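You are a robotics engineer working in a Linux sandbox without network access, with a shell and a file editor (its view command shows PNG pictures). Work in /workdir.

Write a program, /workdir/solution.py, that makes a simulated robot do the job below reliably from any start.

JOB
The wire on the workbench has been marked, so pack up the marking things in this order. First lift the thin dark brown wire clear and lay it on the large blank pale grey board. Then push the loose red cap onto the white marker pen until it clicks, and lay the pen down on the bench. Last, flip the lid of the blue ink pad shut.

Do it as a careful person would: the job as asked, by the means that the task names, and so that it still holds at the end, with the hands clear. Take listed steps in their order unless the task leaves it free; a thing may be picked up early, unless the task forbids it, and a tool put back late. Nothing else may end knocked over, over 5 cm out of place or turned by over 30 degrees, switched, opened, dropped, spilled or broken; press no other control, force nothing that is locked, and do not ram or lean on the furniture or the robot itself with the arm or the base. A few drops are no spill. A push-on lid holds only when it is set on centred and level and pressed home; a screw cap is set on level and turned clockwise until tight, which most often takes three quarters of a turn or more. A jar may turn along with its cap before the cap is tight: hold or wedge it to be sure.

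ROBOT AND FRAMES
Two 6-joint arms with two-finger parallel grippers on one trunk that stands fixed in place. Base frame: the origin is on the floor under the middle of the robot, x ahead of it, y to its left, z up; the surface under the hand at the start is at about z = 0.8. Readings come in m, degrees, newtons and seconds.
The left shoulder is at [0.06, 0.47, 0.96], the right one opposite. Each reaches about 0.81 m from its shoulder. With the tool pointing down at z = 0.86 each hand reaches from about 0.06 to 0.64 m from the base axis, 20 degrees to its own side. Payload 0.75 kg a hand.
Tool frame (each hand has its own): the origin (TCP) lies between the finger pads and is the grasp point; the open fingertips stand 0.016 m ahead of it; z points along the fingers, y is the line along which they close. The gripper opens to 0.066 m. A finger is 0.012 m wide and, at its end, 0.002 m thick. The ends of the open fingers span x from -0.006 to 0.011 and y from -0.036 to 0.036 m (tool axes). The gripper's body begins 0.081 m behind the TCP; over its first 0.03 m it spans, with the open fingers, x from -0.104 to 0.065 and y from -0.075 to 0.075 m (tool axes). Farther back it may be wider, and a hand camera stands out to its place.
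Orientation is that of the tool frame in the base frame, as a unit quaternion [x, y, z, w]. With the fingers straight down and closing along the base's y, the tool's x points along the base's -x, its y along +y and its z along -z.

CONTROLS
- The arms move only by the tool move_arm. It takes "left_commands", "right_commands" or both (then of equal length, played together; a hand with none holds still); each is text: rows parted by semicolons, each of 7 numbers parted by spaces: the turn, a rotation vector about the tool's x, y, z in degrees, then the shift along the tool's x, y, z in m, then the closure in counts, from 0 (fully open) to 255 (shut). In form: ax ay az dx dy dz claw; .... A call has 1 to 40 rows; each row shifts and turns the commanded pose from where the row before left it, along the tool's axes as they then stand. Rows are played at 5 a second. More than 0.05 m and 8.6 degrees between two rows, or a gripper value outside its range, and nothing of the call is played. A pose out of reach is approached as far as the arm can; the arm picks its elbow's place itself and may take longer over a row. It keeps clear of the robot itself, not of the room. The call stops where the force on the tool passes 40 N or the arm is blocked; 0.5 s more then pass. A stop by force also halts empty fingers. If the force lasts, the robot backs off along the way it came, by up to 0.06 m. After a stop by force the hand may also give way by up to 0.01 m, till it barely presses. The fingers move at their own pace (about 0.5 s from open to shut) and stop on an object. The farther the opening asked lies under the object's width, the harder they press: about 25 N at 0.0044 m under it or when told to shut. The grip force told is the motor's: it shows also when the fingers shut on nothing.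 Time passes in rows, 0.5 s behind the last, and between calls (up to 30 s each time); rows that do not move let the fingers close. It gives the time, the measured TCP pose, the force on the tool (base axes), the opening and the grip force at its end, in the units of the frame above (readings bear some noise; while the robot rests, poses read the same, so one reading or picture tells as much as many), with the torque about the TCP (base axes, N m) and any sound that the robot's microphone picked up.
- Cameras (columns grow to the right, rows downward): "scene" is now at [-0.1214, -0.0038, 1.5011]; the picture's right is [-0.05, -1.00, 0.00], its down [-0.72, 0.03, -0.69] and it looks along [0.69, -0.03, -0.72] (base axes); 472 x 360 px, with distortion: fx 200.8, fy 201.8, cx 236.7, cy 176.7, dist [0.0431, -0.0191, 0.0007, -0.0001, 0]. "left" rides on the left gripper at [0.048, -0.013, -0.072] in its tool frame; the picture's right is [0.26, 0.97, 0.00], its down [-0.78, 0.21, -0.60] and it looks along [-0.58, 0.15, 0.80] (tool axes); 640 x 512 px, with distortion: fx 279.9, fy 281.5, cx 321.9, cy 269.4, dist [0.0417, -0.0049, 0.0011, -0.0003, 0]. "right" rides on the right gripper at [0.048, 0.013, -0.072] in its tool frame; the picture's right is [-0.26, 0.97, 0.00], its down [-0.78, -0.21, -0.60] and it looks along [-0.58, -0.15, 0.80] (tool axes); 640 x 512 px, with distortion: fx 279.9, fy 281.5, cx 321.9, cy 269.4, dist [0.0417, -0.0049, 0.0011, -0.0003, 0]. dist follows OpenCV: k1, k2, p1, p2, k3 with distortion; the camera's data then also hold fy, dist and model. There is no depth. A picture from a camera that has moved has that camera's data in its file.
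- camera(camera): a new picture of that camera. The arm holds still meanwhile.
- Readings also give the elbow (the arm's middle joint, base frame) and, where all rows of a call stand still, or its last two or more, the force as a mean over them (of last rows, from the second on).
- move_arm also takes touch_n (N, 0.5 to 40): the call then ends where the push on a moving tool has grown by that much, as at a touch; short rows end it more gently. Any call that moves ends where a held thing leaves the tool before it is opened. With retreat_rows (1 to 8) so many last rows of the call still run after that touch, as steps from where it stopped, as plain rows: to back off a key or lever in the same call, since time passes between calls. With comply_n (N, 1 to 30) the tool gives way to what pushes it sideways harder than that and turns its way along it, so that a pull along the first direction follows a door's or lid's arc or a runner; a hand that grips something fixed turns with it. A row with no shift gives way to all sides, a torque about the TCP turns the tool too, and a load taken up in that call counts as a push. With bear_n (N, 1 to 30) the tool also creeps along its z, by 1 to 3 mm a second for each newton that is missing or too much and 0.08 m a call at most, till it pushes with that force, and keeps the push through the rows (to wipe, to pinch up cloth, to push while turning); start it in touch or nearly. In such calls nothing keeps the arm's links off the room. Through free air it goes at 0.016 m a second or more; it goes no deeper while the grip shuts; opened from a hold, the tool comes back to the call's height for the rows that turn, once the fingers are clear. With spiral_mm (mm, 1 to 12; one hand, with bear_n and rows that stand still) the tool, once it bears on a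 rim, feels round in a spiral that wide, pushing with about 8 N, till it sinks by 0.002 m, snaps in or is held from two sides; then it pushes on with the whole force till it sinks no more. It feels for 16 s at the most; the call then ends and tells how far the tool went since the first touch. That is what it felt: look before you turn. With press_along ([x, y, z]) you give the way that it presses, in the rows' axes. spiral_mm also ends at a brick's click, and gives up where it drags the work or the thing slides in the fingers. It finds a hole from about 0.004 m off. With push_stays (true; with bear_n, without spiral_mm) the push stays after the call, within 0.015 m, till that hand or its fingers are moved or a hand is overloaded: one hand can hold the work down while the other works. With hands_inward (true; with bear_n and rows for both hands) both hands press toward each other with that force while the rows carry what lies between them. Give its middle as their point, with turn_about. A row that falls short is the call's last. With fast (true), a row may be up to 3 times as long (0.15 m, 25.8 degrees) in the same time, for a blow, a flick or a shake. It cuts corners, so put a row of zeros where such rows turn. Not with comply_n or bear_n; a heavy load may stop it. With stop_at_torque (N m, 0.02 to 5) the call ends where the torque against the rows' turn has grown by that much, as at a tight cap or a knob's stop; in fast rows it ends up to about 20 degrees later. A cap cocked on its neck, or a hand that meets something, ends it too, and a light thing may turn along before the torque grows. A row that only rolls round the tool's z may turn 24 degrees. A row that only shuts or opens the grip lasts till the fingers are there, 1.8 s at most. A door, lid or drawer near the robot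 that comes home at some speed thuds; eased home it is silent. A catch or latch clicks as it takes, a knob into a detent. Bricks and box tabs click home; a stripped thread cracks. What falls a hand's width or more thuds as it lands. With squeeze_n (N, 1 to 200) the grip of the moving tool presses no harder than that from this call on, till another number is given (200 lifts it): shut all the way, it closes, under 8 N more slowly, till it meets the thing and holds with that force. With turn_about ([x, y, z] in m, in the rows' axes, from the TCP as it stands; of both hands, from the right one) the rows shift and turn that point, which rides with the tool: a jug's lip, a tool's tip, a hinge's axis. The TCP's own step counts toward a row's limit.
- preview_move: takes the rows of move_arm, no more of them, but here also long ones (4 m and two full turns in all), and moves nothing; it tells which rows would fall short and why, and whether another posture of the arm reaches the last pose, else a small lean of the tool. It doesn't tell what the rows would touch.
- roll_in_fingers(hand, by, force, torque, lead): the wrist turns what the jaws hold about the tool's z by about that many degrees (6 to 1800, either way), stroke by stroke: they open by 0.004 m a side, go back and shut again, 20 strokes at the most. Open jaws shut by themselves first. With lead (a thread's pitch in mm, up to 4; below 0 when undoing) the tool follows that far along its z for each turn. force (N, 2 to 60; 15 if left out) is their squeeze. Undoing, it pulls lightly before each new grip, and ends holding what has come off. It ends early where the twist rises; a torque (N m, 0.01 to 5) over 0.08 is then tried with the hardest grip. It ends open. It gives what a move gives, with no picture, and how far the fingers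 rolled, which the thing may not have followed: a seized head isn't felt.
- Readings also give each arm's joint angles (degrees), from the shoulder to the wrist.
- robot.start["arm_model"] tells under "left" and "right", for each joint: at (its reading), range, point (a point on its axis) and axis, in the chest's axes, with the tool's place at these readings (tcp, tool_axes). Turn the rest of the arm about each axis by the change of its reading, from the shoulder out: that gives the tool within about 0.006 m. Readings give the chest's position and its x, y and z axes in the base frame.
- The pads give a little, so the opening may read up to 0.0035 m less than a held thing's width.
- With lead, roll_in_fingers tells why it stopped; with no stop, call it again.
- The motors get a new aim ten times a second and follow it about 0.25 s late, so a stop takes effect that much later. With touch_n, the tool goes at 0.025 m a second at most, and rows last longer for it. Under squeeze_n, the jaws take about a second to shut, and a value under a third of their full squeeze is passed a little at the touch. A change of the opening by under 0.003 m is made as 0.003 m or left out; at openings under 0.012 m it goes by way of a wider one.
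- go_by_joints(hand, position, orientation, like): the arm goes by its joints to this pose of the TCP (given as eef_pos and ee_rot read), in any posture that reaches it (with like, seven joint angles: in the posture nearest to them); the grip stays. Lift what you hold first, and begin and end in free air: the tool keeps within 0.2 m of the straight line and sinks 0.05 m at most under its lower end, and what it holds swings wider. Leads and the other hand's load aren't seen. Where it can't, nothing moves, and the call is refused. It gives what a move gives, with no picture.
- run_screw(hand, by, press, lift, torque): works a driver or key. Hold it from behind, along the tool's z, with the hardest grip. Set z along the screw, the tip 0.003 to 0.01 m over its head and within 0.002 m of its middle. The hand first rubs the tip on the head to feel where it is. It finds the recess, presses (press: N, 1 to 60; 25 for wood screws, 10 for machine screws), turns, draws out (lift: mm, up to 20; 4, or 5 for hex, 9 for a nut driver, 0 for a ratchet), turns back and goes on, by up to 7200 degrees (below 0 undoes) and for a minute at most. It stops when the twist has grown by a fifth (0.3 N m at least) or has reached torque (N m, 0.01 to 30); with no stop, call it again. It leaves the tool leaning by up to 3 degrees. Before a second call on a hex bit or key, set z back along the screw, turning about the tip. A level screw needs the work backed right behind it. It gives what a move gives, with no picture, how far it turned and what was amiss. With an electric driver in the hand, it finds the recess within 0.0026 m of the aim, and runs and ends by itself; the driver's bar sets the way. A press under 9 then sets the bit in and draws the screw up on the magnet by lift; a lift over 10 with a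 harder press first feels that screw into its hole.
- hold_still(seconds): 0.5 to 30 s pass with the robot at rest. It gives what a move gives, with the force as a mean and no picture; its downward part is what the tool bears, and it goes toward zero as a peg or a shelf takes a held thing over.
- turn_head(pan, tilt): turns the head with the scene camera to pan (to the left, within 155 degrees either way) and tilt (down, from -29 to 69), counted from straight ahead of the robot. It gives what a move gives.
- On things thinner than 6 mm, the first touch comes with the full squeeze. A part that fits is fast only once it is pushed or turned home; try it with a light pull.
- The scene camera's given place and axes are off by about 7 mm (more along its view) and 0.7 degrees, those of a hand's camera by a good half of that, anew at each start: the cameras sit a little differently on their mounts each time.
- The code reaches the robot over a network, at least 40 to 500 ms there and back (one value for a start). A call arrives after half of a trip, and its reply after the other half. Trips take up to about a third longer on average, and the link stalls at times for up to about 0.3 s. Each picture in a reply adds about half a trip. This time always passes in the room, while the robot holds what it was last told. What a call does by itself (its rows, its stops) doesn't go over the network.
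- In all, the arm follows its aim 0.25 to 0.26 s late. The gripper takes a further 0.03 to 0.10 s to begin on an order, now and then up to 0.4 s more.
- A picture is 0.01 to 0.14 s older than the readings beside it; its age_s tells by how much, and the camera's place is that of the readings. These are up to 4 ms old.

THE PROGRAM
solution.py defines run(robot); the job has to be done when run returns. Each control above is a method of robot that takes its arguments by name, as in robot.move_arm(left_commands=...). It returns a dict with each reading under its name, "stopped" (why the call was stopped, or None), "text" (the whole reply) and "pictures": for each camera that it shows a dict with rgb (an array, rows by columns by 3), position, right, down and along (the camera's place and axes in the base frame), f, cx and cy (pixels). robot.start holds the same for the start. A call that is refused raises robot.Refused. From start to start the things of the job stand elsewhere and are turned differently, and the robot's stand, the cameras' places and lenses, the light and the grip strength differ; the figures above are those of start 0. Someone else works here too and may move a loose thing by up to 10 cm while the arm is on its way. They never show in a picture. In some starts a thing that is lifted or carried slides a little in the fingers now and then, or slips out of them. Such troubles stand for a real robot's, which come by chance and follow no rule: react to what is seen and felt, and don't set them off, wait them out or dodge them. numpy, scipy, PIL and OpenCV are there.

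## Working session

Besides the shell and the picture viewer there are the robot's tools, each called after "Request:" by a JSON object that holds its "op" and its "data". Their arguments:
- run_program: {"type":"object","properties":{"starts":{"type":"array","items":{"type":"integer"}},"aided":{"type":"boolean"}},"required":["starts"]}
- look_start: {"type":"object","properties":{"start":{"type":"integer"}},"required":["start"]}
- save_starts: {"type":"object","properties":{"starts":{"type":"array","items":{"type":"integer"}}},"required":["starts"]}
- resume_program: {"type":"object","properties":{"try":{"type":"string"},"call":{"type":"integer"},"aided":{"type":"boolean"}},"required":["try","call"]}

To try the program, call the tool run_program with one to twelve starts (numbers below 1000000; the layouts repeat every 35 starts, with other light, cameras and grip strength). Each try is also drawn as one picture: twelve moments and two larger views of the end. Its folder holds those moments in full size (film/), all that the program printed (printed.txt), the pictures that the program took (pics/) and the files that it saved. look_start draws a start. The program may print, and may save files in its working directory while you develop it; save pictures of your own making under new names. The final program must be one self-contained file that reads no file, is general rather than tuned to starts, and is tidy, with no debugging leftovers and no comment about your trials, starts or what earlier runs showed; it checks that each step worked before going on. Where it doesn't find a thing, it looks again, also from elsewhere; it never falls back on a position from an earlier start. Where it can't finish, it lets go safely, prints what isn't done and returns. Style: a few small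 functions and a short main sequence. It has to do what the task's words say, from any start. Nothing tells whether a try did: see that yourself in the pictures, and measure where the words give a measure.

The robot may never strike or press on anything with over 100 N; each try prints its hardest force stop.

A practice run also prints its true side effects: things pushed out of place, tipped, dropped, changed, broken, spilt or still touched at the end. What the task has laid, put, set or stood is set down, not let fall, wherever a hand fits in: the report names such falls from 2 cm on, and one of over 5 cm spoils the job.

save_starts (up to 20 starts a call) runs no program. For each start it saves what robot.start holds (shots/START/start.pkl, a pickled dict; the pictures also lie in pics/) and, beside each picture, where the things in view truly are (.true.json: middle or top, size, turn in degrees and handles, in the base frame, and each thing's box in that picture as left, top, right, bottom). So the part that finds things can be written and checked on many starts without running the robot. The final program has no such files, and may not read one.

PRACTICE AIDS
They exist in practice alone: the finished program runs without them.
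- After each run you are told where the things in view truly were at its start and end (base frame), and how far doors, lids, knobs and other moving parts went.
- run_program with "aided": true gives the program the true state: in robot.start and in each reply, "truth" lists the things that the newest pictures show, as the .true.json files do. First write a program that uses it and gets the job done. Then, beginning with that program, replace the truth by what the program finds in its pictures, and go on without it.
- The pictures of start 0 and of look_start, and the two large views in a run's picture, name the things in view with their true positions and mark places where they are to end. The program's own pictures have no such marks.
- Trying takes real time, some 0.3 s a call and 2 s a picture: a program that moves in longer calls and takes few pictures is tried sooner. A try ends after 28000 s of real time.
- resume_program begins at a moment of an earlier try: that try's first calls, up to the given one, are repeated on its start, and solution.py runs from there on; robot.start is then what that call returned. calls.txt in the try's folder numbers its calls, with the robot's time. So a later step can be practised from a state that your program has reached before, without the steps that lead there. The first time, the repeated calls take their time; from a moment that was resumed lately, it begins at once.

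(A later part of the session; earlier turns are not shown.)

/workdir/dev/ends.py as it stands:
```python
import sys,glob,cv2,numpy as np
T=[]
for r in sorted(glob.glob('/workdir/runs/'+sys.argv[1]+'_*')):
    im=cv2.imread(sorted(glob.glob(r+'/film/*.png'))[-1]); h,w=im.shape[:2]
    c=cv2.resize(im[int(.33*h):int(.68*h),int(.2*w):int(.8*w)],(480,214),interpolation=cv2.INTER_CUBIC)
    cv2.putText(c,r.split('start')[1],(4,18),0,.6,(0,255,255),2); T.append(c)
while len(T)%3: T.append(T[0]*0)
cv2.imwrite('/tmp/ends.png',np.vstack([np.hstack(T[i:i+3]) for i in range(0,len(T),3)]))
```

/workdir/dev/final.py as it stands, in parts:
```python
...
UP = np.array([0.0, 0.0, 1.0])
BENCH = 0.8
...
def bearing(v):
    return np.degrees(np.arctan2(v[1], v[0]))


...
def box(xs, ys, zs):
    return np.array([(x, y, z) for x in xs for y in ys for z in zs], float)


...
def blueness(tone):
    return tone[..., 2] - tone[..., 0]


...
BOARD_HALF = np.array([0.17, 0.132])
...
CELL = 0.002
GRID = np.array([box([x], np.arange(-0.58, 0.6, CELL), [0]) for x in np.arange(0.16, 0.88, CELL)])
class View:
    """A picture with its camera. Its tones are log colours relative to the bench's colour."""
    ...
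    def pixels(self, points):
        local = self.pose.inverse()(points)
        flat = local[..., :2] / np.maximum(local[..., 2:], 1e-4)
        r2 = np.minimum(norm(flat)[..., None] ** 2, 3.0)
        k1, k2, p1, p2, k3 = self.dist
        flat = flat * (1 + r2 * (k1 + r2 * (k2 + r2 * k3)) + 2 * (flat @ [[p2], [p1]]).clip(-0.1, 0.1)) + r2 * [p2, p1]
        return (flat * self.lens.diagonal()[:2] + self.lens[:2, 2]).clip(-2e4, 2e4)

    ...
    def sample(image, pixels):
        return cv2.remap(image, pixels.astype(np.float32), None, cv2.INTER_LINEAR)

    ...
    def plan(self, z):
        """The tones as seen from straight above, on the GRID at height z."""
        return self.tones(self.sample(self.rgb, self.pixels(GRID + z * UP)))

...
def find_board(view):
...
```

View /tmp/ends.png

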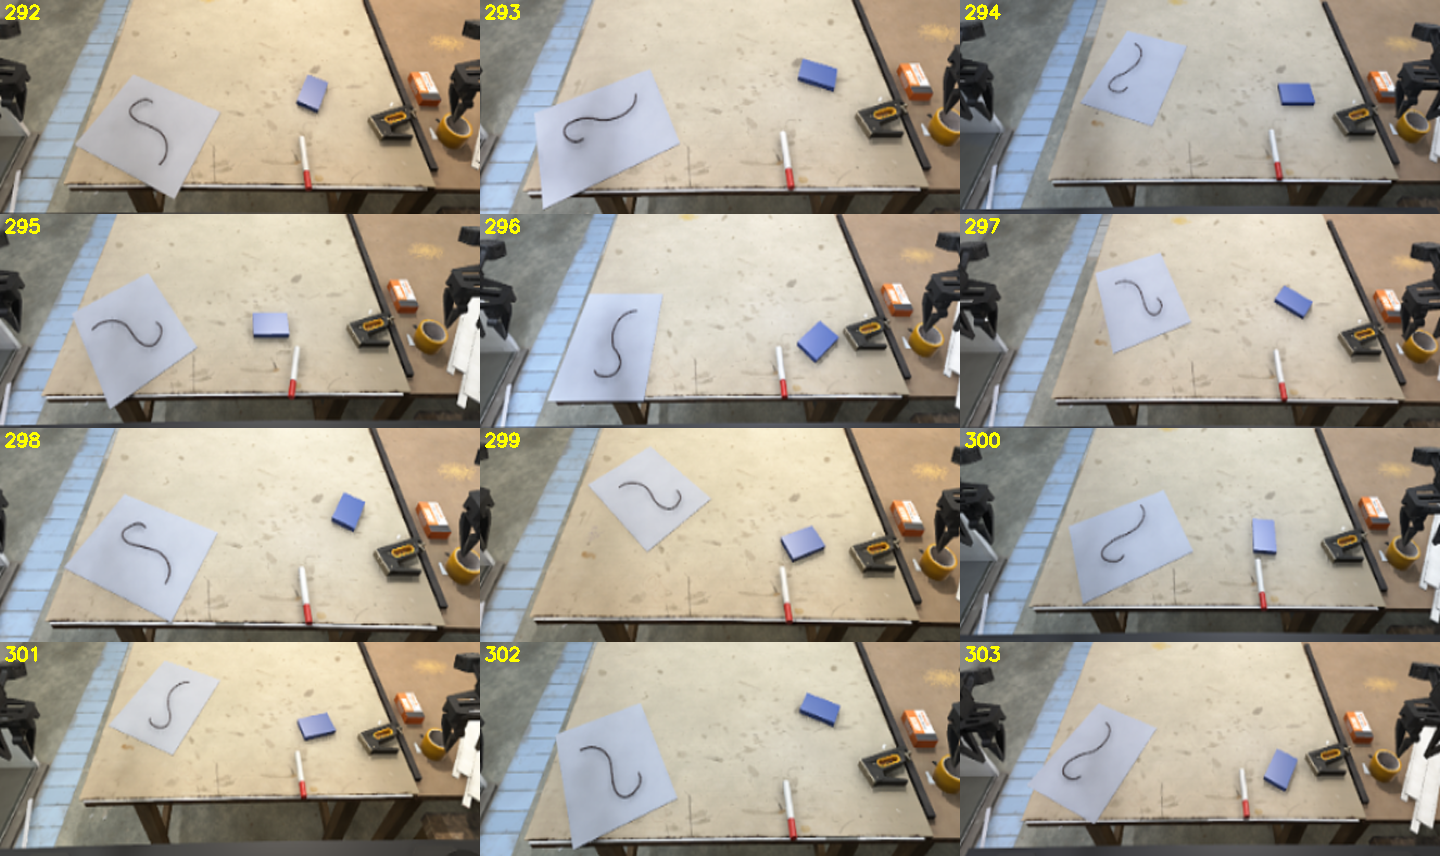

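Request:
{"op": "run_program", "data": {"starts": [304,305,306,307,308,309,310,311,312,313,314]}}

```text
start 304: the program ran to its end; ended at 205 s after 160 calls; force stops 1, the hardest at 40 N; side effects: none; picture: runs/034_start304/film.png
truly, at the start (base frame, m): brown wire middle [0.524, -0.032, 0.803]; blank backing board middle [0.62, 0.275, 0.801], turned 39.0 degrees; marker pen middle [0.299, -0.18, 0.809], turned -90.0 degrees; ink pad lid middle [0.618, -0.298, 0.84], turned to 110.1 degrees (shut 0.0, open 179.0); marker cap middle [0.33, -0.05, 0.82], turned -90.0 degrees; staple gun middle [0.426, -0.466, 0.811], turned -73.0 degrees; staple gun lever middle [0.382, -0.468, 0.811], turned to -0.0 degrees (shut 0.0, open 26.0); ink pad middle [0.573, -0.329, 0.807], turned -55.0 degrees; magazine catch middle [0.456, -0.529, 0.811], turned to -0.0 degrees (shut 0.0, open 28.0); board offcut middle [0.419, -0.593, 0.776], turned -90.0 degrees
truly, at the end (base frame, m): brown wire middle [0.623, 0.254, 0.806]; blank backing board middle [0.626, 0.269, 0.801], turned 39.0 degrees; marker pen middle [0.32, -0.185, 0.809], turned 90.0 degrees; ink pad lid middle [0.565, -0.332, 0.814], turned to -0.0 degrees (shut 0.0, open 179.0); staple gun lever middle [0.382, -0.468, 0.811], turned to -0.0 degrees (shut 0.0, open 26.0); staple gun middle [0.426, -0.466, 0.811], turned -73.0 degrees; magazine catch middle [0.456, -0.529, 0.811], turned to -0.0 degrees (shut 0.0, open 28.0); staple magazine middle [0.462, -0.486, 0.811], slid to 0.0003 (shut 0.0, open 0.09); packing tape roll middle [0.411, -0.638, 0.799], turned -90.0 degrees; board offcut middle [0.419, -0.593, 0.776], turned -90.0 degrees; board offcut middle [0.493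, -0.483, 0.801], turned -90.0 degrees; marker cap middle [0.266, -0.185, 0.809], turned 90.0 degrees; staple box middle [0.563, -0.618, 0.789], turned 179.0 degrees; ink pad middle [0.565, -0.332, 0.807], turned -54.0 degrees; foam board strip middle [0.463, -0.773, 0.777], turned -37.0 degrees; foam board strip middle [0.457, -0.789, 0.782], turned -37.0 degrees
truly, parts that move: ink pad lid turns from 0 (shut) to 179 (open) degrees: 110.1 at the start, -0 to 113.6 on the way, -0 at the end; staple gun lever turns from 0 (shut) to 26 (open) degrees: -0 at the start, -0 to -0 on the way, -0 at the end; magazine catch turns from 0 (shut) to 28 (open) degrees: -0 at the start, -0 to -0 on the way, -0 at the end; staple magazine slides from 0 (shut) to 90 (open) mm: 0.3 at the start, 0.3 to 0.3 on the way, 0.3 at the end

start 305: the program ran to its end; ended at 227 s after 157 calls; force stops 0; side effects: none; picture: runs/034_start305/film.png
truly, at the start (base frame, m): brown wire middle [0.524, -0.032, 0.803]; blank backing board middle [0.531, 0.279, 0.801], turned -30.0 degrees; marker pen middle [0.299, -0.18, 0.809], turned -90.0 degrees; ink pad lid middle [0.492, -0.141, 0.84], turned to 110.1 degrees (shut 0.0, open 179.0); marker cap middle [0.33, -0.05, 0.82], turned -90.0 degrees; ink pad middle [0.439, -0.154, 0.807], turned -76.0 degrees; staple gun middle [0.426, -0.466, 0.811], turned -73.0 degrees; staple gun lever middle [0.382, -0.468, 0.811], turned to -0.0 degrees (shut 0.0, open 26.0); staple magazine middle [0.462, -0.486, 0.811], slid to 0.0003 (shut 0.0, open 0.09); magazine catch middle [0.456, -0.529, 0.811], turned to -0.0 degrees (shut 0.0, open 28.0); board offcut middle [0.419, -0.593, 0.776], turned -90.0 degrees
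truly, at the end (base frame, m): brown wire middle [0.525, 0.27, 0.806]; blank backing board middle [0.53, 0.279, 0.801], turned -30.0 degrees; marker pen middle [0.32, -0.173, 0.809], turned -90.0 degrees; ink pad lid middle [0.433, -0.158, 0.814], turned to -0.0 degrees (shut 0.0, open 179.0); staple gun lever middle [0.382, -0.468, 0.811], turned to -0.0 degrees (shut 0.0, open 26.0); staple gun middle [0.426, -0.466, 0.811], turned -73.0 degrees; magazine catch middle [0.456, -0.529, 0.811], turned to -0.0 degrees (shut 0.0, open 28.0); staple magazine middle [0.462, -0.486, 0.811], slid to 0.0003 (shut 0.0, open 0.09); packing tape roll middle [0.411, -0.638, 0.799], turned -90.0 degrees; board offcut middle [0.419, -0.593, 0.776], turned -90.0 degrees; board offcut middle [0.493, -0.483, 0.801], turned -90.0 degrees; staple box middle [0.563, -0.618, 0.789], turned 179.0 degrees; marker cap middle [0.266, -0.174, 0.809], turned 90.0 degrees; foam board strip middle [0.463, -0.773, 0.777], turned -37.0 degrees; foam board strip middle [0.457, -0.789, 0.782], turned -37.0 degrees; foam board strip middle [0.422, -0.81, 0.782], turned -37.0 degrees
truly, parts that move: ink pad lid turns from 0 (shut) to 179 (open) degrees: 110.1 at the start, -0 to 110.1 on the way, -0 at the end; staple gun lever turns from 0 (shut) to 26 (open) degrees: -0 at the start, -0 to -0 on the way, -0 at the end; staple magazine slides from 0 (shut) to 90 (open) mm: 0.3 at the start, 0.3 to 0.3 on the way, 0.3 at the end; magazine catch turns from 0 (shut) to 28 (open) degrees: -0 at the start, -0 to -0 on the way, -0 at the end

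start 306: the program ran to its end; ended at 224 s after 158 calls; force stops 0; side effects: none; picture: runs/034_start306/film.png
truly, at the start (base frame, m): brown wire middle [0.524, -0.082, 0.803]; blank backing board middle [0.417, 0.235, 0.801], turned 169.0 degrees; marker pen middle [0.299, -0.23, 0.809], turned -90.0 degrees; ink pad lid middle [0.364, -0.253, 0.84], turned to 110.1 degrees (shut 0.0, open 179.0); marker cap middle [0.33, -0.1, 0.82], turned -90.0 degrees; ink pad middle [0.418, -0.247, 0.807], turned 96.0 degrees; staple gun lever middle [0.382, -0.518, 0.811], turned to -0.0 degrees (shut 0.0, open 26.0); staple gun middle [0.426, -0.516, 0.811], turned -73.0 degrees; magazine catch middle [0.456, -0.579, 0.811], turned to -0.0 degrees (shut 0.0, open 28.0); board offcut middle [0.419, -0.643, 0.776], turned -90.0 degrees; packing tape roll middle [0.411, -0.688, 0.799], turned -90.0 degrees
truly, at the end (base frame, m): brown wire middle [0.401, 0.235, 0.806]; blank backing board middle [0.417, 0.238, 0.801], turned 169.0 degrees; marker pen middle [0.297, -0.197, 0.809], turned -76.0 degrees; ink pad lid middle [0.417, -0.248, 0.814], turned to -0.0 degrees (shut 0.0, open 179.0); staple gun lever middle [0.382, -0.518, 0.811], turned to -0.0 degrees (shut 0.0, open 26.0); staple gun middle [0.426, -0.516, 0.811], turned -73.0 degrees; staple magazine middle [0.462, -0.536, 0.811], slid to 0.0003 (shut 0.0, open 0.09); magazine catch middle [0.456, -0.579, 0.811], turned to -0.0 degrees (shut 0.0, open 28.0); board offcut middle [0.493, -0.533, 0.801], turned -90.0 degrees; board offcut middle [0.419, -0.643, 0.776], turned -90.0 degrees; packing tape roll middle [0.411, -0.688, 0.799], turned -90.0 degrees; ink pad middle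 [0.417, -0.248, 0.807], turned 97.0 degrees; marker cap middle [0.245, -0.209, 0.809], turned 104.0 degrees; staple box middle [0.563, -0.668, 0.789], turned 179.0 degrees; foam board strip middle [0.463, -0.823, 0.777], turned -37.0 degrees; foam board strip middle [0.457, -0.839, 0.782], turned -37.0 degrees
truly, parts that move: ink pad lid turns from 0 (shut) to 179 (open) degrees: 110.1 at the start, -0 to 110.1 on the way, -0 at the end; staple gun lever turns from 0 (shut) to 26 (open) degrees: -0 at the start, -0 to -0 on the way, -0 at the end; magazine catch turns from 0 (shut) to 28 (open) degrees: -0 at the start, -0 to -0 on the way, -0 at the end; staple magazine slides from 0 (shut) to 90 (open) mm: 0.3 at the start, 0.3 to 0.3 on the way, 0.3 at the end

start 307: the program ran to its end; ended at 214 s after 163 calls; force stops 0; side effects: none; picture: runs/034_start307/film.png
truly, at the start (base frame, m): brown wire middle [0.524, -0.032, 0.803]; blank backing board middle [0.562, 0.227, 0.801], turned -172.0 degrees; marker pen middle [0.299, -0.18, 0.809], turned -90.0 degrees; ink pad lid middle [0.446, -0.288, 0.84], turned to 110.1 degrees (shut 0.0, open 179.0); ink pad middle [0.454, -0.234, 0.807], turned 172.0 degrees; marker cap middle [0.33, -0.05, 0.82], turned -90.0 degrees; staple gun middle [0.426, -0.466, 0.811], turned -73.0 degrees; staple gun lever middle [0.382, -0.468, 0.811], turned to -0.0 degrees (shut 0.0, open 26.0); staple magazine middle [0.462, -0.486, 0.811], slid to 0.0003 (shut 0.0, open 0.09); magazine catch middle [0.456, -0.529, 0.811], turned to -0.0 degrees (shut 0.0, open 28.0); board offcut middle [0.419, -0.593, 0.776], turned -90.0 degrees; packing tape roll middle [0.411, -0.638, 0.799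], turned -90.0 degrees; moulding chip middle [0.458, -0.625, 0.777], turned -90.0 degrees; staple box middle [0.563, -0.618, 0.789], turned 179.0 degrees; moulding length middle [0.665, -0.549, 0.782], turned -1.0 degrees
truly, at the end (base frame, m): brown wire middle [0.549, 0.23, 0.806]; blank backing board middle [0.559, 0.234, 0.801], turned -172.0 degrees; marker pen middle [0.328, -0.168, 0.809], turned -75.0 degrees; ink pad lid middle [0.454, -0.233, 0.814], turned to -0.0 degrees (shut 0.0, open 179.0); staple gun lever middle [0.382, -0.468, 0.811], turned to -0.0 degrees (shut 0.0, open 26.0); staple gun middle [0.426, -0.466, 0.811], turned -73.0 degrees; magazine catch middle [0.456, -0.529, 0.811], turned to -0.0 degrees (shut 0.0, open 28.0); staple magazine middle [0.462, -0.486, 0.811], slid to 0.0003 (shut 0.0, open 0.09); packing tape roll middle [0.411, -0.638, 0.799], turned -90.0 degrees; board offcut middle [0.419, -0.593, 0.776], turned -90.0 degrees; board offcut middle [0.493, -0.483, 0.801], turned -90.0 degrees; marker cap middle [0.276, -0.182, 0.809], turned 105.0 degrees; staple box middle [0.563, -0.618, 0.789], turned 179.0 degrees; foam board strip middle [0.463, -0.773, 0.777], turned -37.0 degrees; foam board strip middle [0.457, -0.789, 0.782], turned -37.0 degrees; foam board strip middle [0.422, -0.81, 0.782], turned -37.0 degrees
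truly, parts that move: ink pad lid turns from 0 (shut) to 179 (open) degrees: 110.1 at the start, -0 to 110.1 on the way, -0 at the end; staple gun lever turns from 0 (shut) to 26 (open) degrees: -0 at the start, -0 to -0 on the way, -0 at the end; staple magazine slides from 0 (shut) to 90 (open) mm: 0.3 at the start, 0.3 to 0.3 on the way, 0.3 at the end; magazine catch turns from 0 (shut) to 28 (open) degrees: -0 at the start, -0 to -0 on the way, -0 at the end

start 308: the program ran to its end; ended at 252 s after 181 calls; force stops 0; side effects: none; picture: runs/034_start308/film.png
truly, at the start (base frame, m): brown wire middle [0.524, -0.032, 0.803]; blank backing board middle [0.613, 0.284, 0.801], turned -117.0 degrees; marker pen middle [0.299, -0.18, 0.809], turned -90.0 degrees; ink pad lid middle [0.534, -0.268, 0.84], turned to 110.1 degrees (shut 0.0, open 179.0); marker cap middle [0.33, -0.05, 0.82], turned -90.0 degrees; staple gun middle [0.426, -0.466, 0.811], turned -73.0 degrees; ink pad middle [0.513, -0.218, 0.807], turned -157.0 degrees; staple gun lever middle [0.382, -0.468, 0.811], turned to -0.0 degrees (shut 0.0, open 26.0); staple magazine middle [0.462, -0.486, 0.811], slid to 0.0003 (shut 0.0, open 0.09); board offcut middle [0.493, -0.483, 0.801], turned -90.0 degrees; magazine catch middle [0.456, -0.529, 0.811], turned to -0.0 degrees (shut 0.0, open 28.0); board offcut middle [0.419, -0.593, 0.776], turned -90.0 degrees; packing tape roll middle [0.411, -0.638, 0.799], turned -90.0 degrees; moulding chip middle [0.458, -0.625, 0.777], turned -90.0 degrees; staple box middle [0.563, -0.618, 0.789], turned 179.0 degrees; moulding length middle [0.665, -0.549, 0.782], turned -1.0 degrees
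truly, at the end (base frame, m): brown wire middle [0.611, 0.288, 0.806]; blank backing board middle [0.612, 0.29, 0.801], turned -117.0 degrees; marker pen middle [0.323, -0.179, 0.809], turned -90.0 degrees; ink pad lid middle [0.51, -0.217, 0.814], turned to -0.0 degrees (shut 0.0, open 179.0); staple gun lever middle [0.382, -0.468, 0.811], turned to -0.0 degrees (shut 0.0, open 26.0); staple gun middle [0.426, -0.466, 0.811], turned -73.0 degrees; magazine catch middle [0.456, -0.529, 0.811], turned to -0.0 degrees (shut 0.0, open 28.0); staple magazine middle [0.462, -0.486, 0.811], slid to 0.0003 (shut 0.0, open 0.09); packing tape roll middle [0.411, -0.638, 0.799], turned -90.0 degrees; board offcut middle [0.419, -0.593, 0.776], turned -90.0 degrees; board offcut middle [0.493, -0.483, 0.801], turned -90.0 degrees; marker cap middle [0.269, -0.179, 0.809], turned 90.0 degrees; staple box middle [0.563, -0.618, 0.789], turned 179.0 degrees; foam board strip middle [0.463, -0.773, 0.777], turned -37.0 degrees; foam board strip middle [0.457, -0.789, 0.782], turned -37.0 degrees; ink pad middle [0.51, -0.217, 0.807], turned -157.0 degrees
truly, parts that move: ink pad lid turns from 0 (shut) to 179 (open) degrees: 110.1 at the start, -0 to 110.1 on the way, -0 at the end; staple gun lever turns from 0 (shut) to 26 (open) degrees: -0 at the start, -0 to -0 on the way, -0 at the end; staple magazine slides from 0 (shut) to 90 (open) mm: 0.3 at the start, 0.3 to 0.3 on the way, 0.3 at the end; magazine catch turns from 0 (shut) to 28 (open) degrees: -0 at the start, -0 to -0 on the way, -0 at the end

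start 309: the program ran to its end; ended at 250 s after 160 calls; force stops 0; side effects: none; picture: runs/034_start309/film.png
truly, at the start (base frame, m): brown wire middle [0.524, -0.032, 0.803]; blank backing board middle [0.557, 0.303, 0.801], turned -54.0 degrees; marker pen middle [0.299, -0.18, 0.809], turned -90.0 degrees; ink pad lid middle [0.491, -0.351, 0.84], turned to 110.1 degrees (shut 0.0, open 179.0); marker cap middle [0.33, -0.05, 0.82], turned -90.0 degrees; staple gun middle [0.426, -0.466, 0.811], turned -73.0 degrees; staple gun lever middle [0.382, -0.468, 0.811], turned to -0.0 degrees (shut 0.0, open 26.0); ink pad middle [0.545, -0.356, 0.807], turned 85.0 degrees; staple magazine middle [0.462, -0.486, 0.811], slid to 0.0003 (shut 0.0, open 0.09); magazine catch middle [0.456, -0.529, 0.811], turned to -0.0 degrees (shut 0.0, open 28.0); board offcut middle [0.419, -0.593, 0.776], turned -90.0 degrees; packing tape roll middle [0.411, -0.638, 0.799], turned -90.0 degrees
truly, at the end (base frame, m): brown wire middle [0.566, 0.32, 0.806]; blank backing board middle [0.561, 0.306, 0.801], turned -54.0 degrees; marker pen middle [0.319, -0.178, 0.809], turned -90.0 degrees; ink pad lid middle [0.545, -0.357, 0.814], turned to -0.0 degrees (shut 0.0, open 179.0); staple gun lever middle [0.382, -0.468, 0.811], turned to -0.0 degrees (shut 0.0, open 26.0); staple gun middle [0.426, -0.466, 0.811], turned -73.0 degrees; magazine catch middle [0.456, -0.529, 0.811], turned to -0.0 degrees (shut 0.0, open 28.0); staple magazine middle [0.462, -0.486, 0.811], slid to 0.0003 (shut 0.0, open 0.09); packing tape roll middle [0.411, -0.638, 0.799], turned -90.0 degrees; board offcut middle [0.419, -0.593, 0.776], turned -90.0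 degrees; board offcut middle [0.493, -0.483, 0.801], turned -90.0 degrees; ink pad middle [0.545, -0.357, 0.807], turned 85.0 degrees; staple box middle [0.563, -0.618, 0.789], turned 179.0 degrees; marker cap middle [0.265, -0.178, 0.809], turned 90.0 degrees; foam board strip middle [0.463, -0.773, 0.777], turned -37.0 degrees; foam board strip middle [0.457, -0.789, 0.782], turned -37.0 degrees
truly, parts that move: ink pad lid turns from 0 (shut) to 179 (open) degrees: 110.1 at the start, -0 to 110.1 on the way, -0 at the end; staple gun lever turns from 0 (shut) to 26 (open) degrees: -0 at the start, -0 to -0 on the way, -0 at the end; staple magazine slides from 0 (shut) to 90 (open) mm: 0.3 at the start, 0.3 to 0.3 on the way, 0.3 at the end; magazine catch turns from 0 (shut) to 28 (open) degrees: -0 at the start, -0 to -0 on the way, -0 at the end

start 310: the program ran to its end; ended at 253 s after 154 calls; force stops 0; side effects: none; picture: runs/034_start310/film.png
truly, at the start (base frame, m): brown wire middle [0.524, -0.032, 0.803]; blank backing board middle [0.443, 0.31, 0.801], turned -55.0 degrees; marker pen middle [0.299, -0.18, 0.809], turned -90.0 degrees; ink pad lid middle [0.559, -0.402, 0.84], turned to 110.1 degrees (shut 0.0, open 179.0); marker cap middle [0.33, -0.05, 0.82], turned -90.0 degrees; staple gun middle [0.426, -0.466, 0.811], turned -73.0 degrees; staple gun lever middle [0.382, -0.468, 0.811], turned to -0.0 degrees (shut 0.0, open 26.0); board offcut middle [0.493, -0.483, 0.801], turned -90.0 degrees; ink pad middle [0.579, -0.351, 0.807], turned 159.0 degrees; magazine catch middle [0.456, -0.529, 0.811], turned to -0.0 degrees (shut 0.0, open 28.0); board offcut middle [0.419, -0.593, 0.776], turned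 -90.0 degrees; packing tape roll middle [0.411, -0.638, 0.799], turned -90.0 degrees; moulding chip middle [0.458, -0.625, 0.777], turned -90.0 degrees; staple box middle [0.563, -0.618, 0.789], turned 179.0 degrees
truly, at the end (base frame, m): brown wire middle [0.411, 0.426, 0.806]; blank backing board middle [0.443, 0.31, 0.801], turned -55.0 degrees; marker pen middle [0.322, -0.177, 0.809], turned -90.0 degrees; ink pad lid middle [0.579, -0.348, 0.814], turned to -0.0 degrees (shut 0.0, open 179.0); staple gun lever middle [0.382, -0.468, 0.811], turned to -0.0 degrees (shut 0.0, open 26.0); staple gun middle [0.426, -0.466, 0.811], turned -73.0 degrees; magazine catch middle [0.456, -0.529, 0.811], turned to -0.0 degrees (shut 0.0, open 28.0); staple magazine middle [0.462, -0.486, 0.811], slid to 0.0003 (shut 0.0, open 0.09); packing tape roll middle [0.411, -0.638, 0.799], turned -90.0 degrees; board offcut middle [0.419, -0.593, 0.776], turned -90.0 degrees; board offcut middle [0.493, -0.483, 0.801], turned -90.0 degrees; staple box middle [0.563, -0.618, 0.789], turned 179.0 degrees; marker cap middle [0.268, -0.177, 0.809], turned 90.0 degrees; ink pad middle [0.579, -0.348, 0.807], turned 159.0 degrees; foam board strip middle [0.463, -0.773, 0.777], turned -37.0 degrees; foam board strip middle [0.457, -0.789, 0.782], turned -37.0 degrees
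truly, parts that move: ink pad lid turns from 0 (shut) to 179 (open) degrees: 110.1 at the start, -0 to 110.1 on the way, -0 at the end; staple gun lever turns from 0 (shut) to 26 (open) degrees: -0 at the start, -0 to -0 on the way, -0 at the end; magazine catch turns from 0 (shut) to 28 (open) degrees: -0 at the start, -0 to -0 on the way, -0 at the end; staple magazine slides from 0 (shut) to 90 (open) mm: 0.3 at the start, 0.3 to 0.3 on the way, 0.3 at the end

start 311: the program ran to its end; ended at 220 s after 164 calls; force stops 0; side effects: none; picture: runs/034_start311/film.png
truly, at the start (base frame, m): brown wire middle [0.524, 0.018, 0.803]; blank backing board middle [0.636, 0.311, 0.801], turned -129.0 degrees; marker pen middle [0.299, -0.13, 0.809], turned -90.0 degrees; ink pad lid middle [0.481, -0.132, 0.84], turned to 110.1 degrees (shut 0.0, open 179.0); marker cap middle [0.33, 0.0, 0.82], turned -90.0 degrees; ink pad middle [0.517, -0.173, 0.807], turned 42.0 degrees; staple gun lever middle [0.382, -0.418, 0.811], turned to -0.0 degrees (shut 0.0, open 26.0); staple gun middle [0.426, -0.416, 0.811], turned -73.0 degrees
truly, at the end (base frame, m): brown wire middle [0.632, 0.322, 0.806]; blank backing board middle [0.64, 0.315, 0.801], turned -130.0 degrees; marker pen middle [0.329, -0.132, 0.809], turned -90.0 degrees; ink pad lid middle [0.517, -0.175, 0.814], turned to -0.0 degrees (shut 0.0, open 179.0); staple gun lever middle [0.382, -0.418, 0.811], turned to -0.0 degrees (shut 0.0, open 26.0); staple gun middle [0.426, -0.416, 0.811], turned -73.0 degrees; packing tape roll middle [0.411, -0.588, 0.799], turned -90.0 degrees; magazine catch middle [0.456, -0.479, 0.811], turned to -0.0 degrees (shut 0.0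, open 28.0); staple magazine middle [0.462, -0.436, 0.811], slid to 0.0003 (shut 0.0, open 0.09); board offcut middle [0.419, -0.543, 0.776], turned -90.0 degrees; board offcut middle [0.493, -0.433, 0.801], turned -90.0 degrees; staple box middle [0.563, -0.568, 0.789], turned 179.0 degrees; foam board strip middle [0.463, -0.723, 0.777], turned -37.0 degrees; foam board strip middle [0.422, -0.76, 0.782], turned -37.0 degrees; foam board strip middle [0.457, -0.739, 0.782], turned -37.0 degrees; foam board strip middle [0.443, -0.758, 0.777], turned -37.0 degrees
truly, parts that move: ink pad lid turns from 0 (shut) to 179 (open) degrees: 110.1 at the start, -0 to 110.1 on the way, -0 at the end; staple gun lever turns from 0 (shut) to 26 (open) degrees: -0 at the start, -0 to -0 on the way, -0 at the end; staple magazine slides from 0 (shut) to 90 (open) mm: 0.3 at the start, 0.3 to 0.3 on the way, 0.3 at the end; magazine catch turns from 0 (shut) to 28 (open) degrees: -0 at the start, -0 to -0 on the way, -0 at the end

start 312: the program ran to its end; ended at 211 s after 177 calls; force stops 0; side effects: none; picture: runs/034_start312/film.png
truly, at the start (base frame, m): brown wire middle [0.574, -0.082, 0.803]; blank backing board middle [0.471, 0.191, 0.801], turned -82.0 degrees; marker pen middle [0.349, -0.23, 0.809], turned -90.0 degrees; ink pad lid middle [0.403, -0.406, 0.84], turned to 110.1 degrees (shut 0.0, open 179.0); marker cap middle [0.38, -0.1, 0.82], turned -90.0 degrees; ink pad middle [0.416, -0.353, 0.807], turned 166.0 degrees; staple gun lever middle [0.432, -0.518, 0.811], turned to -0.0 degrees (shut 0.0, open 26.0); staple gun middle [0.476, -0.516, 0.811], turned -73.0 degrees; board offcut middle [0.543, -0.533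, 0.801], turned -90.0 degrees
truly, at the end (base frame, m): brown wire middle [0.469, 0.195, 0.806]; blank backing board middle [0.465, 0.19, 0.801], turned -82.0 degrees; marker pen middle [0.379, -0.228, 0.809], turned -90.0 degrees; ink pad lid middle [0.414, -0.351, 0.814], turned to -0.0 degrees (shut 0.0, open 179.0); staple gun lever middle [0.432, -0.518, 0.811], turned to -0.0 degrees (shut 0.0, open 26.0); staple gun middle [0.476, -0.516, 0.811], turned -73.0 degrees; ink pad middle [0.414, -0.351, 0.807], turned 166.0 degrees; staple magazine middle [0.512, -0.536, 0.811], slid to 0.0003 (shut 0.0, open 0.09); magazine catch middle [0.506, -0.579, 0.811], turned to -0.0 degrees (shut 0.0, open 28.0); board offcut middle [0.469, -0.643, 0.776], turned -90.0 degrees; board offcut middle [0.543, -0.533, 0.801], turned -90.0 degrees; packing tape roll middle [0.461, -0.688, 0.799], turned -90.0 degrees; marker cap middle [0.325, -0.228, 0.809], turned 90.0 degrees; moulding chip middle [0.508, -0.675, 0.777], turned -90.0 degrees; board offcut middle [0.137, -0.745, 0.701], turned -90.0 degrees; staple box middle [0.613, -0.668, 0.789], turned 179.0 degrees
truly, parts that move: ink pad lid turns from 0 (shut) to 179 (open) degrees: 110.1 at the start, -0 to 110.1 on the way, -0 at the end; staple gun lever turns from 0 (shut) to 26 (open) degrees: -0 at the start, -0 to -0 on the way, -0 at the end; staple magazine slides from 0 (shut) to 90 (open) mm: 0.3 at the start, 0.3 to 0.3 on the way, 0.3 at the end; magazine catch turns from 0 (shut) to 28 (open) degrees: -0 at the start, -0 to -0 on the way, -0 at the end

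start 313: the program ran to its end; ended at 223 s after 163 calls; force stops 0; side effects: none; picture: runs/034_start313/film.png
truly, at the start (base frame, m): brown wire middle [0.524, -0.082, 0.803]; blank backing board middle [0.55, 0.233, 0.801], turned 23.0 degrees; marker pen middle [0.299, -0.23, 0.809], turned -90.0 degrees; ink pad lid middle [0.634, -0.298, 0.84], turned to 110.1 degrees (shut 0.0, open 179.0); marker cap middle [0.33, -0.1, 0.82], turned -90.0 degrees; staple gun middle [0.426, -0.516, 0.811], turned -73.0 degrees; staple gun lever middle [0.382, -0.518, 0.811], turned to -0.0 degrees (shut 0.0, open 26.0); staple magazine middle [0.462, -0.536, 0.811], slid to 0.0003 (shut 0.0, open 0.09); board offcut middle [0.493, -0.533, 0.801], turned -90.0 degrees; magazine catch middle [0.456, -0.579, 0.811], turned to -0.0 degrees (shut 0.0, open 28.0); ink pad middle [0.584, -0.275, 0.807], turned -114.0 degrees; board offcut middle [0.419, -0.643, 0.776], turned -90.0 degrees; packing tape roll middle [0.411, -0.688, 0.799], turned -90.0 degrees; moulding chip middle [0.458, -0.675, 0.777], turned -90.0 degrees
truly, at the end (base frame, m): brown wire middle [0.549, 0.226, 0.806]; blank backing board middle [0.55, 0.233, 0.801], turned 23.0 degrees; marker pen middle [0.324, -0.232, 0.809], turned -91.0 degrees; ink pad lid middle [0.581, -0.275, 0.814], turned to -0.0 degrees (shut 0.0, open 179.0); staple gun lever middle [0.382, -0.518, 0.811], turned to -0.0 degrees (shut 0.0, open 26.0); staple gun middle [0.426, -0.516, 0.811], turned -73.0 degrees; staple magazine middle [0.462, -0.536, 0.811], slid to 0.0003 (shut 0.0, open 0.09); magazine catch middle [0.456, -0.579, 0.811], turned to -0.0 degrees (shut 0.0, open 28.0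); board offcut middle [0.493, -0.533, 0.801], turned -90.0 degrees; board offcut middle [0.419, -0.643, 0.776], turned -90.0 degrees; packing tape roll middle [0.411, -0.688, 0.799], turned -90.0 degrees; marker cap middle [0.27, -0.231, 0.809], turned 89.0 degrees; moulding chip middle [0.458, -0.675, 0.777], turned -90.0 degrees; staple box middle [0.563, -0.668, 0.789], turned 179.0 degrees; ink pad middle [0.581, -0.275, 0.807], turned -116.0 degrees; foam board strip middle [0.463, -0.823, 0.777], turned -37.0 degrees
truly, parts that move: ink pad lid turns from 0 (shut) to 179 (open) degrees: 110.1 at the start, -0 to 110.1 on the way, -0 at the end; staple gun lever turns from 0 (shut) to 26 (open) degrees: -0 at the start, -0 to -0 on the way, -0 at the end; staple magazine slides from 0 (shut) to 90 (open) mm: 0.3 at the start, 0.3 to 0.3 on the way, 0.3 at the end; magazine catch turns from 0 (shut) to 28 (open) degrees: -0 at the start, -0 to -0 on the way, -0 at the end

start 314: the program ran to its end; ended at 222 s after 174 calls; force stops 0; side effects: none; picture: runs/034_start314/film.png
truly, at the start (base frame, m): brown wire middle [0.524, -0.032, 0.803]; blank backing board middle [0.42, 0.299, 0.801], turned 94.0 degrees; marker pen middle [0.299, -0.18, 0.809], turned -90.0 degrees; ink pad lid middle [0.454, -0.242, 0.84], turned to 110.1 degrees (shut 0.0, open 179.0); marker cap middle [0.33, -0.05, 0.82], turned -90.0 degrees; staple gun lever middle [0.382, -0.468, 0.811], turned to -0.0 degrees (shut 0.0, open 26.0); staple gun middle [0.426, -0.466, 0.811], turned -73.0 degrees; ink pad middle [0.454, -0.296, 0.807], turned 0.0 degrees; magazine catch middle [0.456, -0.529, 0.811], turned to -0.0 degrees (shut 0.0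, open 28.0); board offcut middle [0.493, -0.483, 0.801], turned -90.0 degrees; board offcut middle [0.419, -0.593, 0.776], turned -90.0 degrees; packing tape roll middle [0.411, -0.638, 0.799], turned -90.0 degrees
truly, at the end (base frame, m): brown wire middle [0.429, 0.307, 0.806]; blank backing board middle [0.42, 0.299, 0.801], turned 94.0 degrees; marker pen middle [0.326, -0.171, 0.809], turned -90.0 degrees; ink pad lid middle [0.452, -0.299, 0.814], turned to -0.0 degrees (shut 0.0, open 179.0); staple gun lever middle [0.382, -0.468, 0.811], turned to -0.0 degrees (shut 0.0, open 26.0); staple gun middle [0.426, -0.466, 0.811], turned -73.0 degrees; magazine catch middle [0.456, -0.529, 0.811], turned to -0.0 degrees (shut 0.0, open 28.0); staple magazine middle [0.462, -0.486, 0.811], slid to 0.0003 (shut 0.0, open 0.09); packing tape roll middle [0.411, -0.638, 0.799], turned -90.0 degrees; board offcut middle [0.419, -0.593, 0.776], turned -90.0 degrees; board offcut middle [0.493, -0.483, 0.801], turned -90.0 degrees; ink pad middle [0.452, -0.299, 0.807], turned 1.0 degrees; staple box middle [0.563, -0.618, 0.789], turned 179.0 degrees; marker cap middle [0.272, -0.171, 0.809], turned 90.0 degrees; foam board strip middle [0.463, -0.773, 0.777], turned -37.0 degrees; foam board strip middle [0.457, -0.789, 0.782], turned -37.0 degrees
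truly, parts that move: ink pad lid turns from 0 (shut) to 179 (open) degrees: 110.1 at the start, -0 to 110.1 on the way, -0 at the end; staple gun lever turns from 0 (shut) to 26 (open) degrees: -0 at the start, -0 to -0 on the way, -0 at the end; magazine catch turns from 0 (shut) to 28 (open) degrees: -0 at the start, -0 to -0 on the way, -0 at the end; staple magazine slides from 0 (shut) to 90 (open) mm: 0.3 at the start, 0.3 to 0.3 on the way, 0.3 at the end
```

```bash
cd /workdir; python3 dev/ends.py 034; for d in runs/034_*; do [ -s $d/printed.txt ] && echo $d $(cat $d/printed.txt | head -5); done; head -50 runs/034_start310/calls.txt | tr '\n' ';'; ls runs/034_start310/pics | grep png | head -20 | tr '\n' ' '
```

```text
1 1.3 s turn_head;2 3.9 s go_by_joints;3 5.3 s go_by_joints;4 5.7 s camera;5 8.0 s go_by_joints;6 10.1 s go_by_joints;7 10.6 s camera;8 12.9 s go_by_joints;9 13.2 s camera;10 15.7 s move_arm;11 16.2 s camera;12 19.4 s go_by_joints;13 20.5 s move_arm;14 20.8 s camera;15 23.5 s move_arm;16 24.5 s move_arm;17 24.9 s camera;18 26.8 s move_arm;19 28.6 s move_arm;20 29.7 s move_arm;21 31.8 s move_arm;22 33.9 s move_arm;23 35.9 s move_arm;24 37.0 s move_arm;25 38.2 s move_arm;26 41.7 s move_arm;27 46.9 s move_arm;28 47.3 s camera;29 51.8 s move_arm;30 52.9 s move_arm;31 54.9 s move_arm;32 57.0 s move_arm;33 59.2 s move_arm;34 61.3 s move_arm;35 62.4 s move_arm;36 64.5 s move_arm;37 65.8 s move_arm;38 67.9 s move_arm;39 69.5 s move_arm;40 72.0 s go_by_joints;41 72.4 s camera;42 75.8 s move_arm;43 76.2 s camera;44 79.1 s go_by_joints;45 79.4 s camera;46 81.7 s move_arm;47 82.0 s camera;48 84.0 s move_arm;49 85.1 s move_arm;50 86.1 s move_arm;000_left.png 000_right.png 000_scene.png 005_right.png 008_left.png 011_scene.png 013_scene.png 016_left.png 020_left.png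 035_scene.png 052_scene.png 054_scene.png 056_left.png 059_left.png 070_scene.png 074_right.png 076_right.png 090_left.png 091_right.png 101_left.png 
```

View /tmp/ends.png

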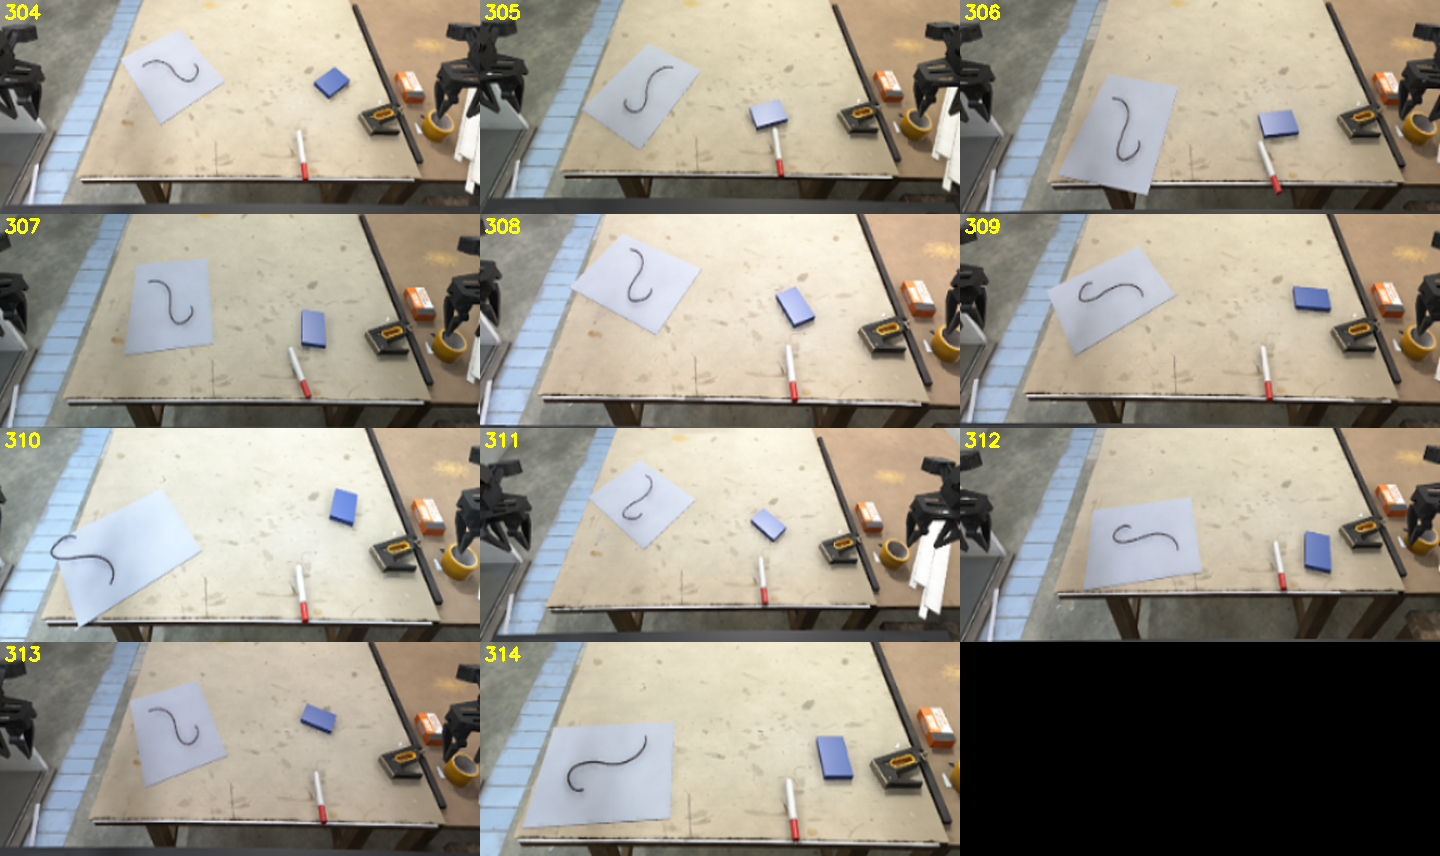

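View /workdir/runs/034_start310/film.png

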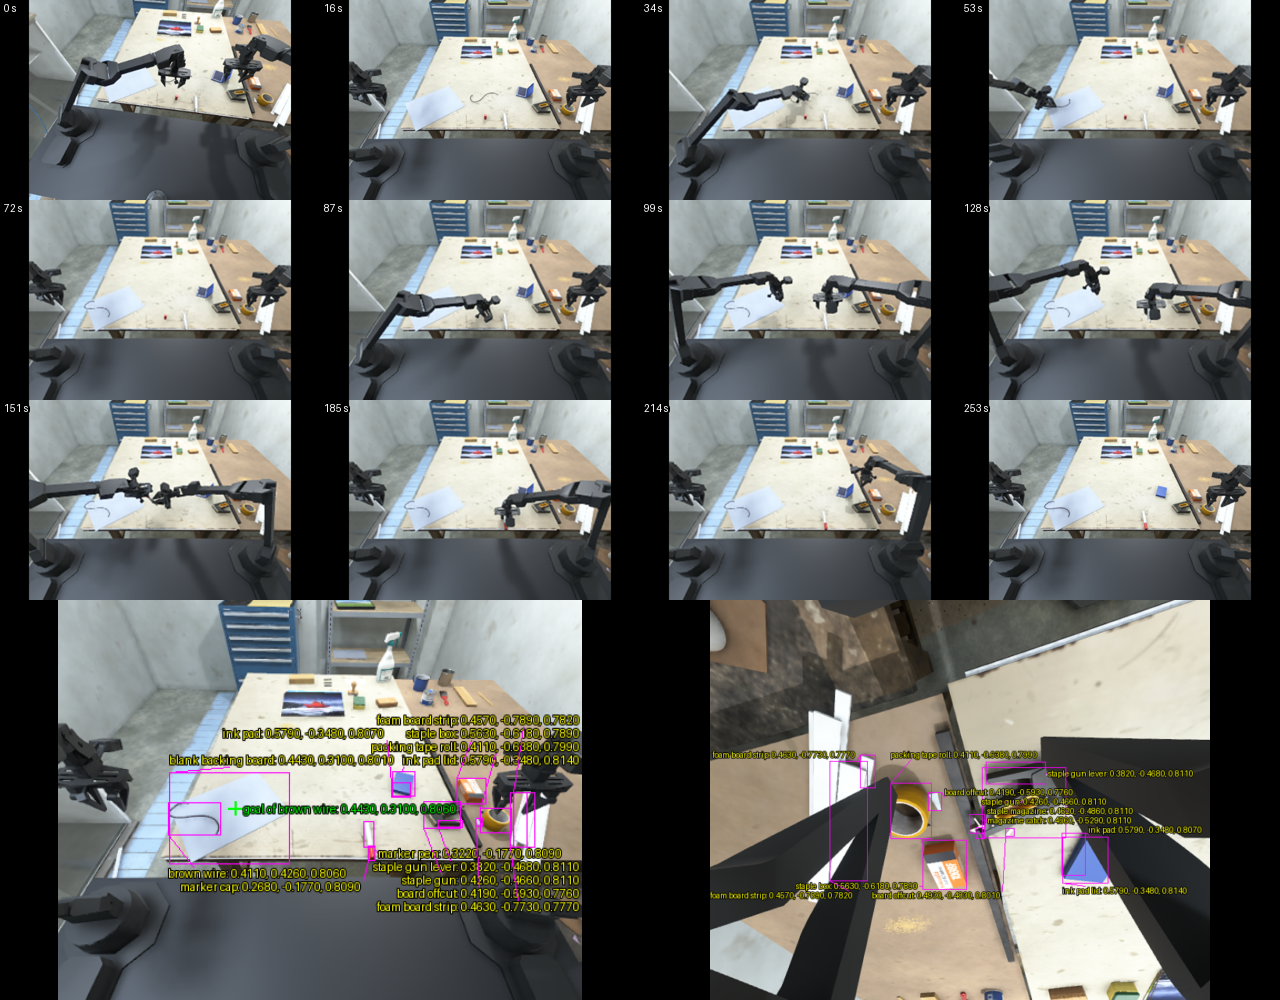

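```bash
cd /workdir/dev; ls ../shots | wc -l; ls ../shots | sort -n | tr '\n' ' '; cat ../runs/034_start310/pics/011_scene.json | head -c 700; echo; cat > t_board.py <<'E'
import json,sys,numpy as np,cv2
import final as F
from final import *
def load(png):
    d=json.load(open(png[:-4]+'.json')); d['rgb']=cv2.imread(png)[...,::-1].copy(); return d
if __name__=='__main__':
  T=[]
  for n in '011','035','052':
    v=View(load('../runs/034_start310/pics/%s_scene.png'%n)); b=find_board(v); print(n,v.bench,b.p,bearing(b.R[:,0]))
    tone=v.plan(BENCH); bl=blueness(tone)
    im=v.sample(v.rgb,v.pixels(GRID+BENCH*UP))[...,::-1].astype(np.uint8).copy()
    q=(b(box([-1,1],[-1,1],[0])[[0,1,3,2]]*[*BOARD_HALF,0])-GRID[0,0])[:,1::-1]/CELL
    cv2.polylines(im,[np.int32(q)],True,(0,0,255))
    g=cv2.applyColorMap(np.uint8(np.clip((bl+.1)/.5,0,1)*255),cv2.COLORMAP_JET)
    T.append(np.hstack([im[::-1,::-1],g[::-1,::-1]]))
  cv2.imwrite('/tmp/b.png',np.vstack(T))
E
python3 t_board.py
```

```text
35
0 1 2 3 4 5 6 7 8 9 10 11 12 13 14 15 16 17 18 19 20 21 22 23 24 25 26 27 28 29 30 31 32 33 34 {"position": [-0.1228, 0.0001, 1.4986], "right": [0.0012, -1.0, 0.0], "down": [-0.7445, -0.0009, -0.6677], "along": [0.6677, 0.0008, -0.7445], "f": 222.9, "cx": 236.7, "cy": 176.7, "fy": 224.1, "dist": [0.0431, -0.0191, 0.0007, -0.0001, 0], "model": "radial", "age_s": 0.053}
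011 [253.63939 253.3983  246.32991] [0.408 0.432 0.803] 91.999999999908
035 [253.7522  253.75995 247.73866] [0.41  0.432 0.803] 91.999999999908
052 [253.74701 253.29033 244.09717] [0.41  0.432 0.803] 91.999999999908
```

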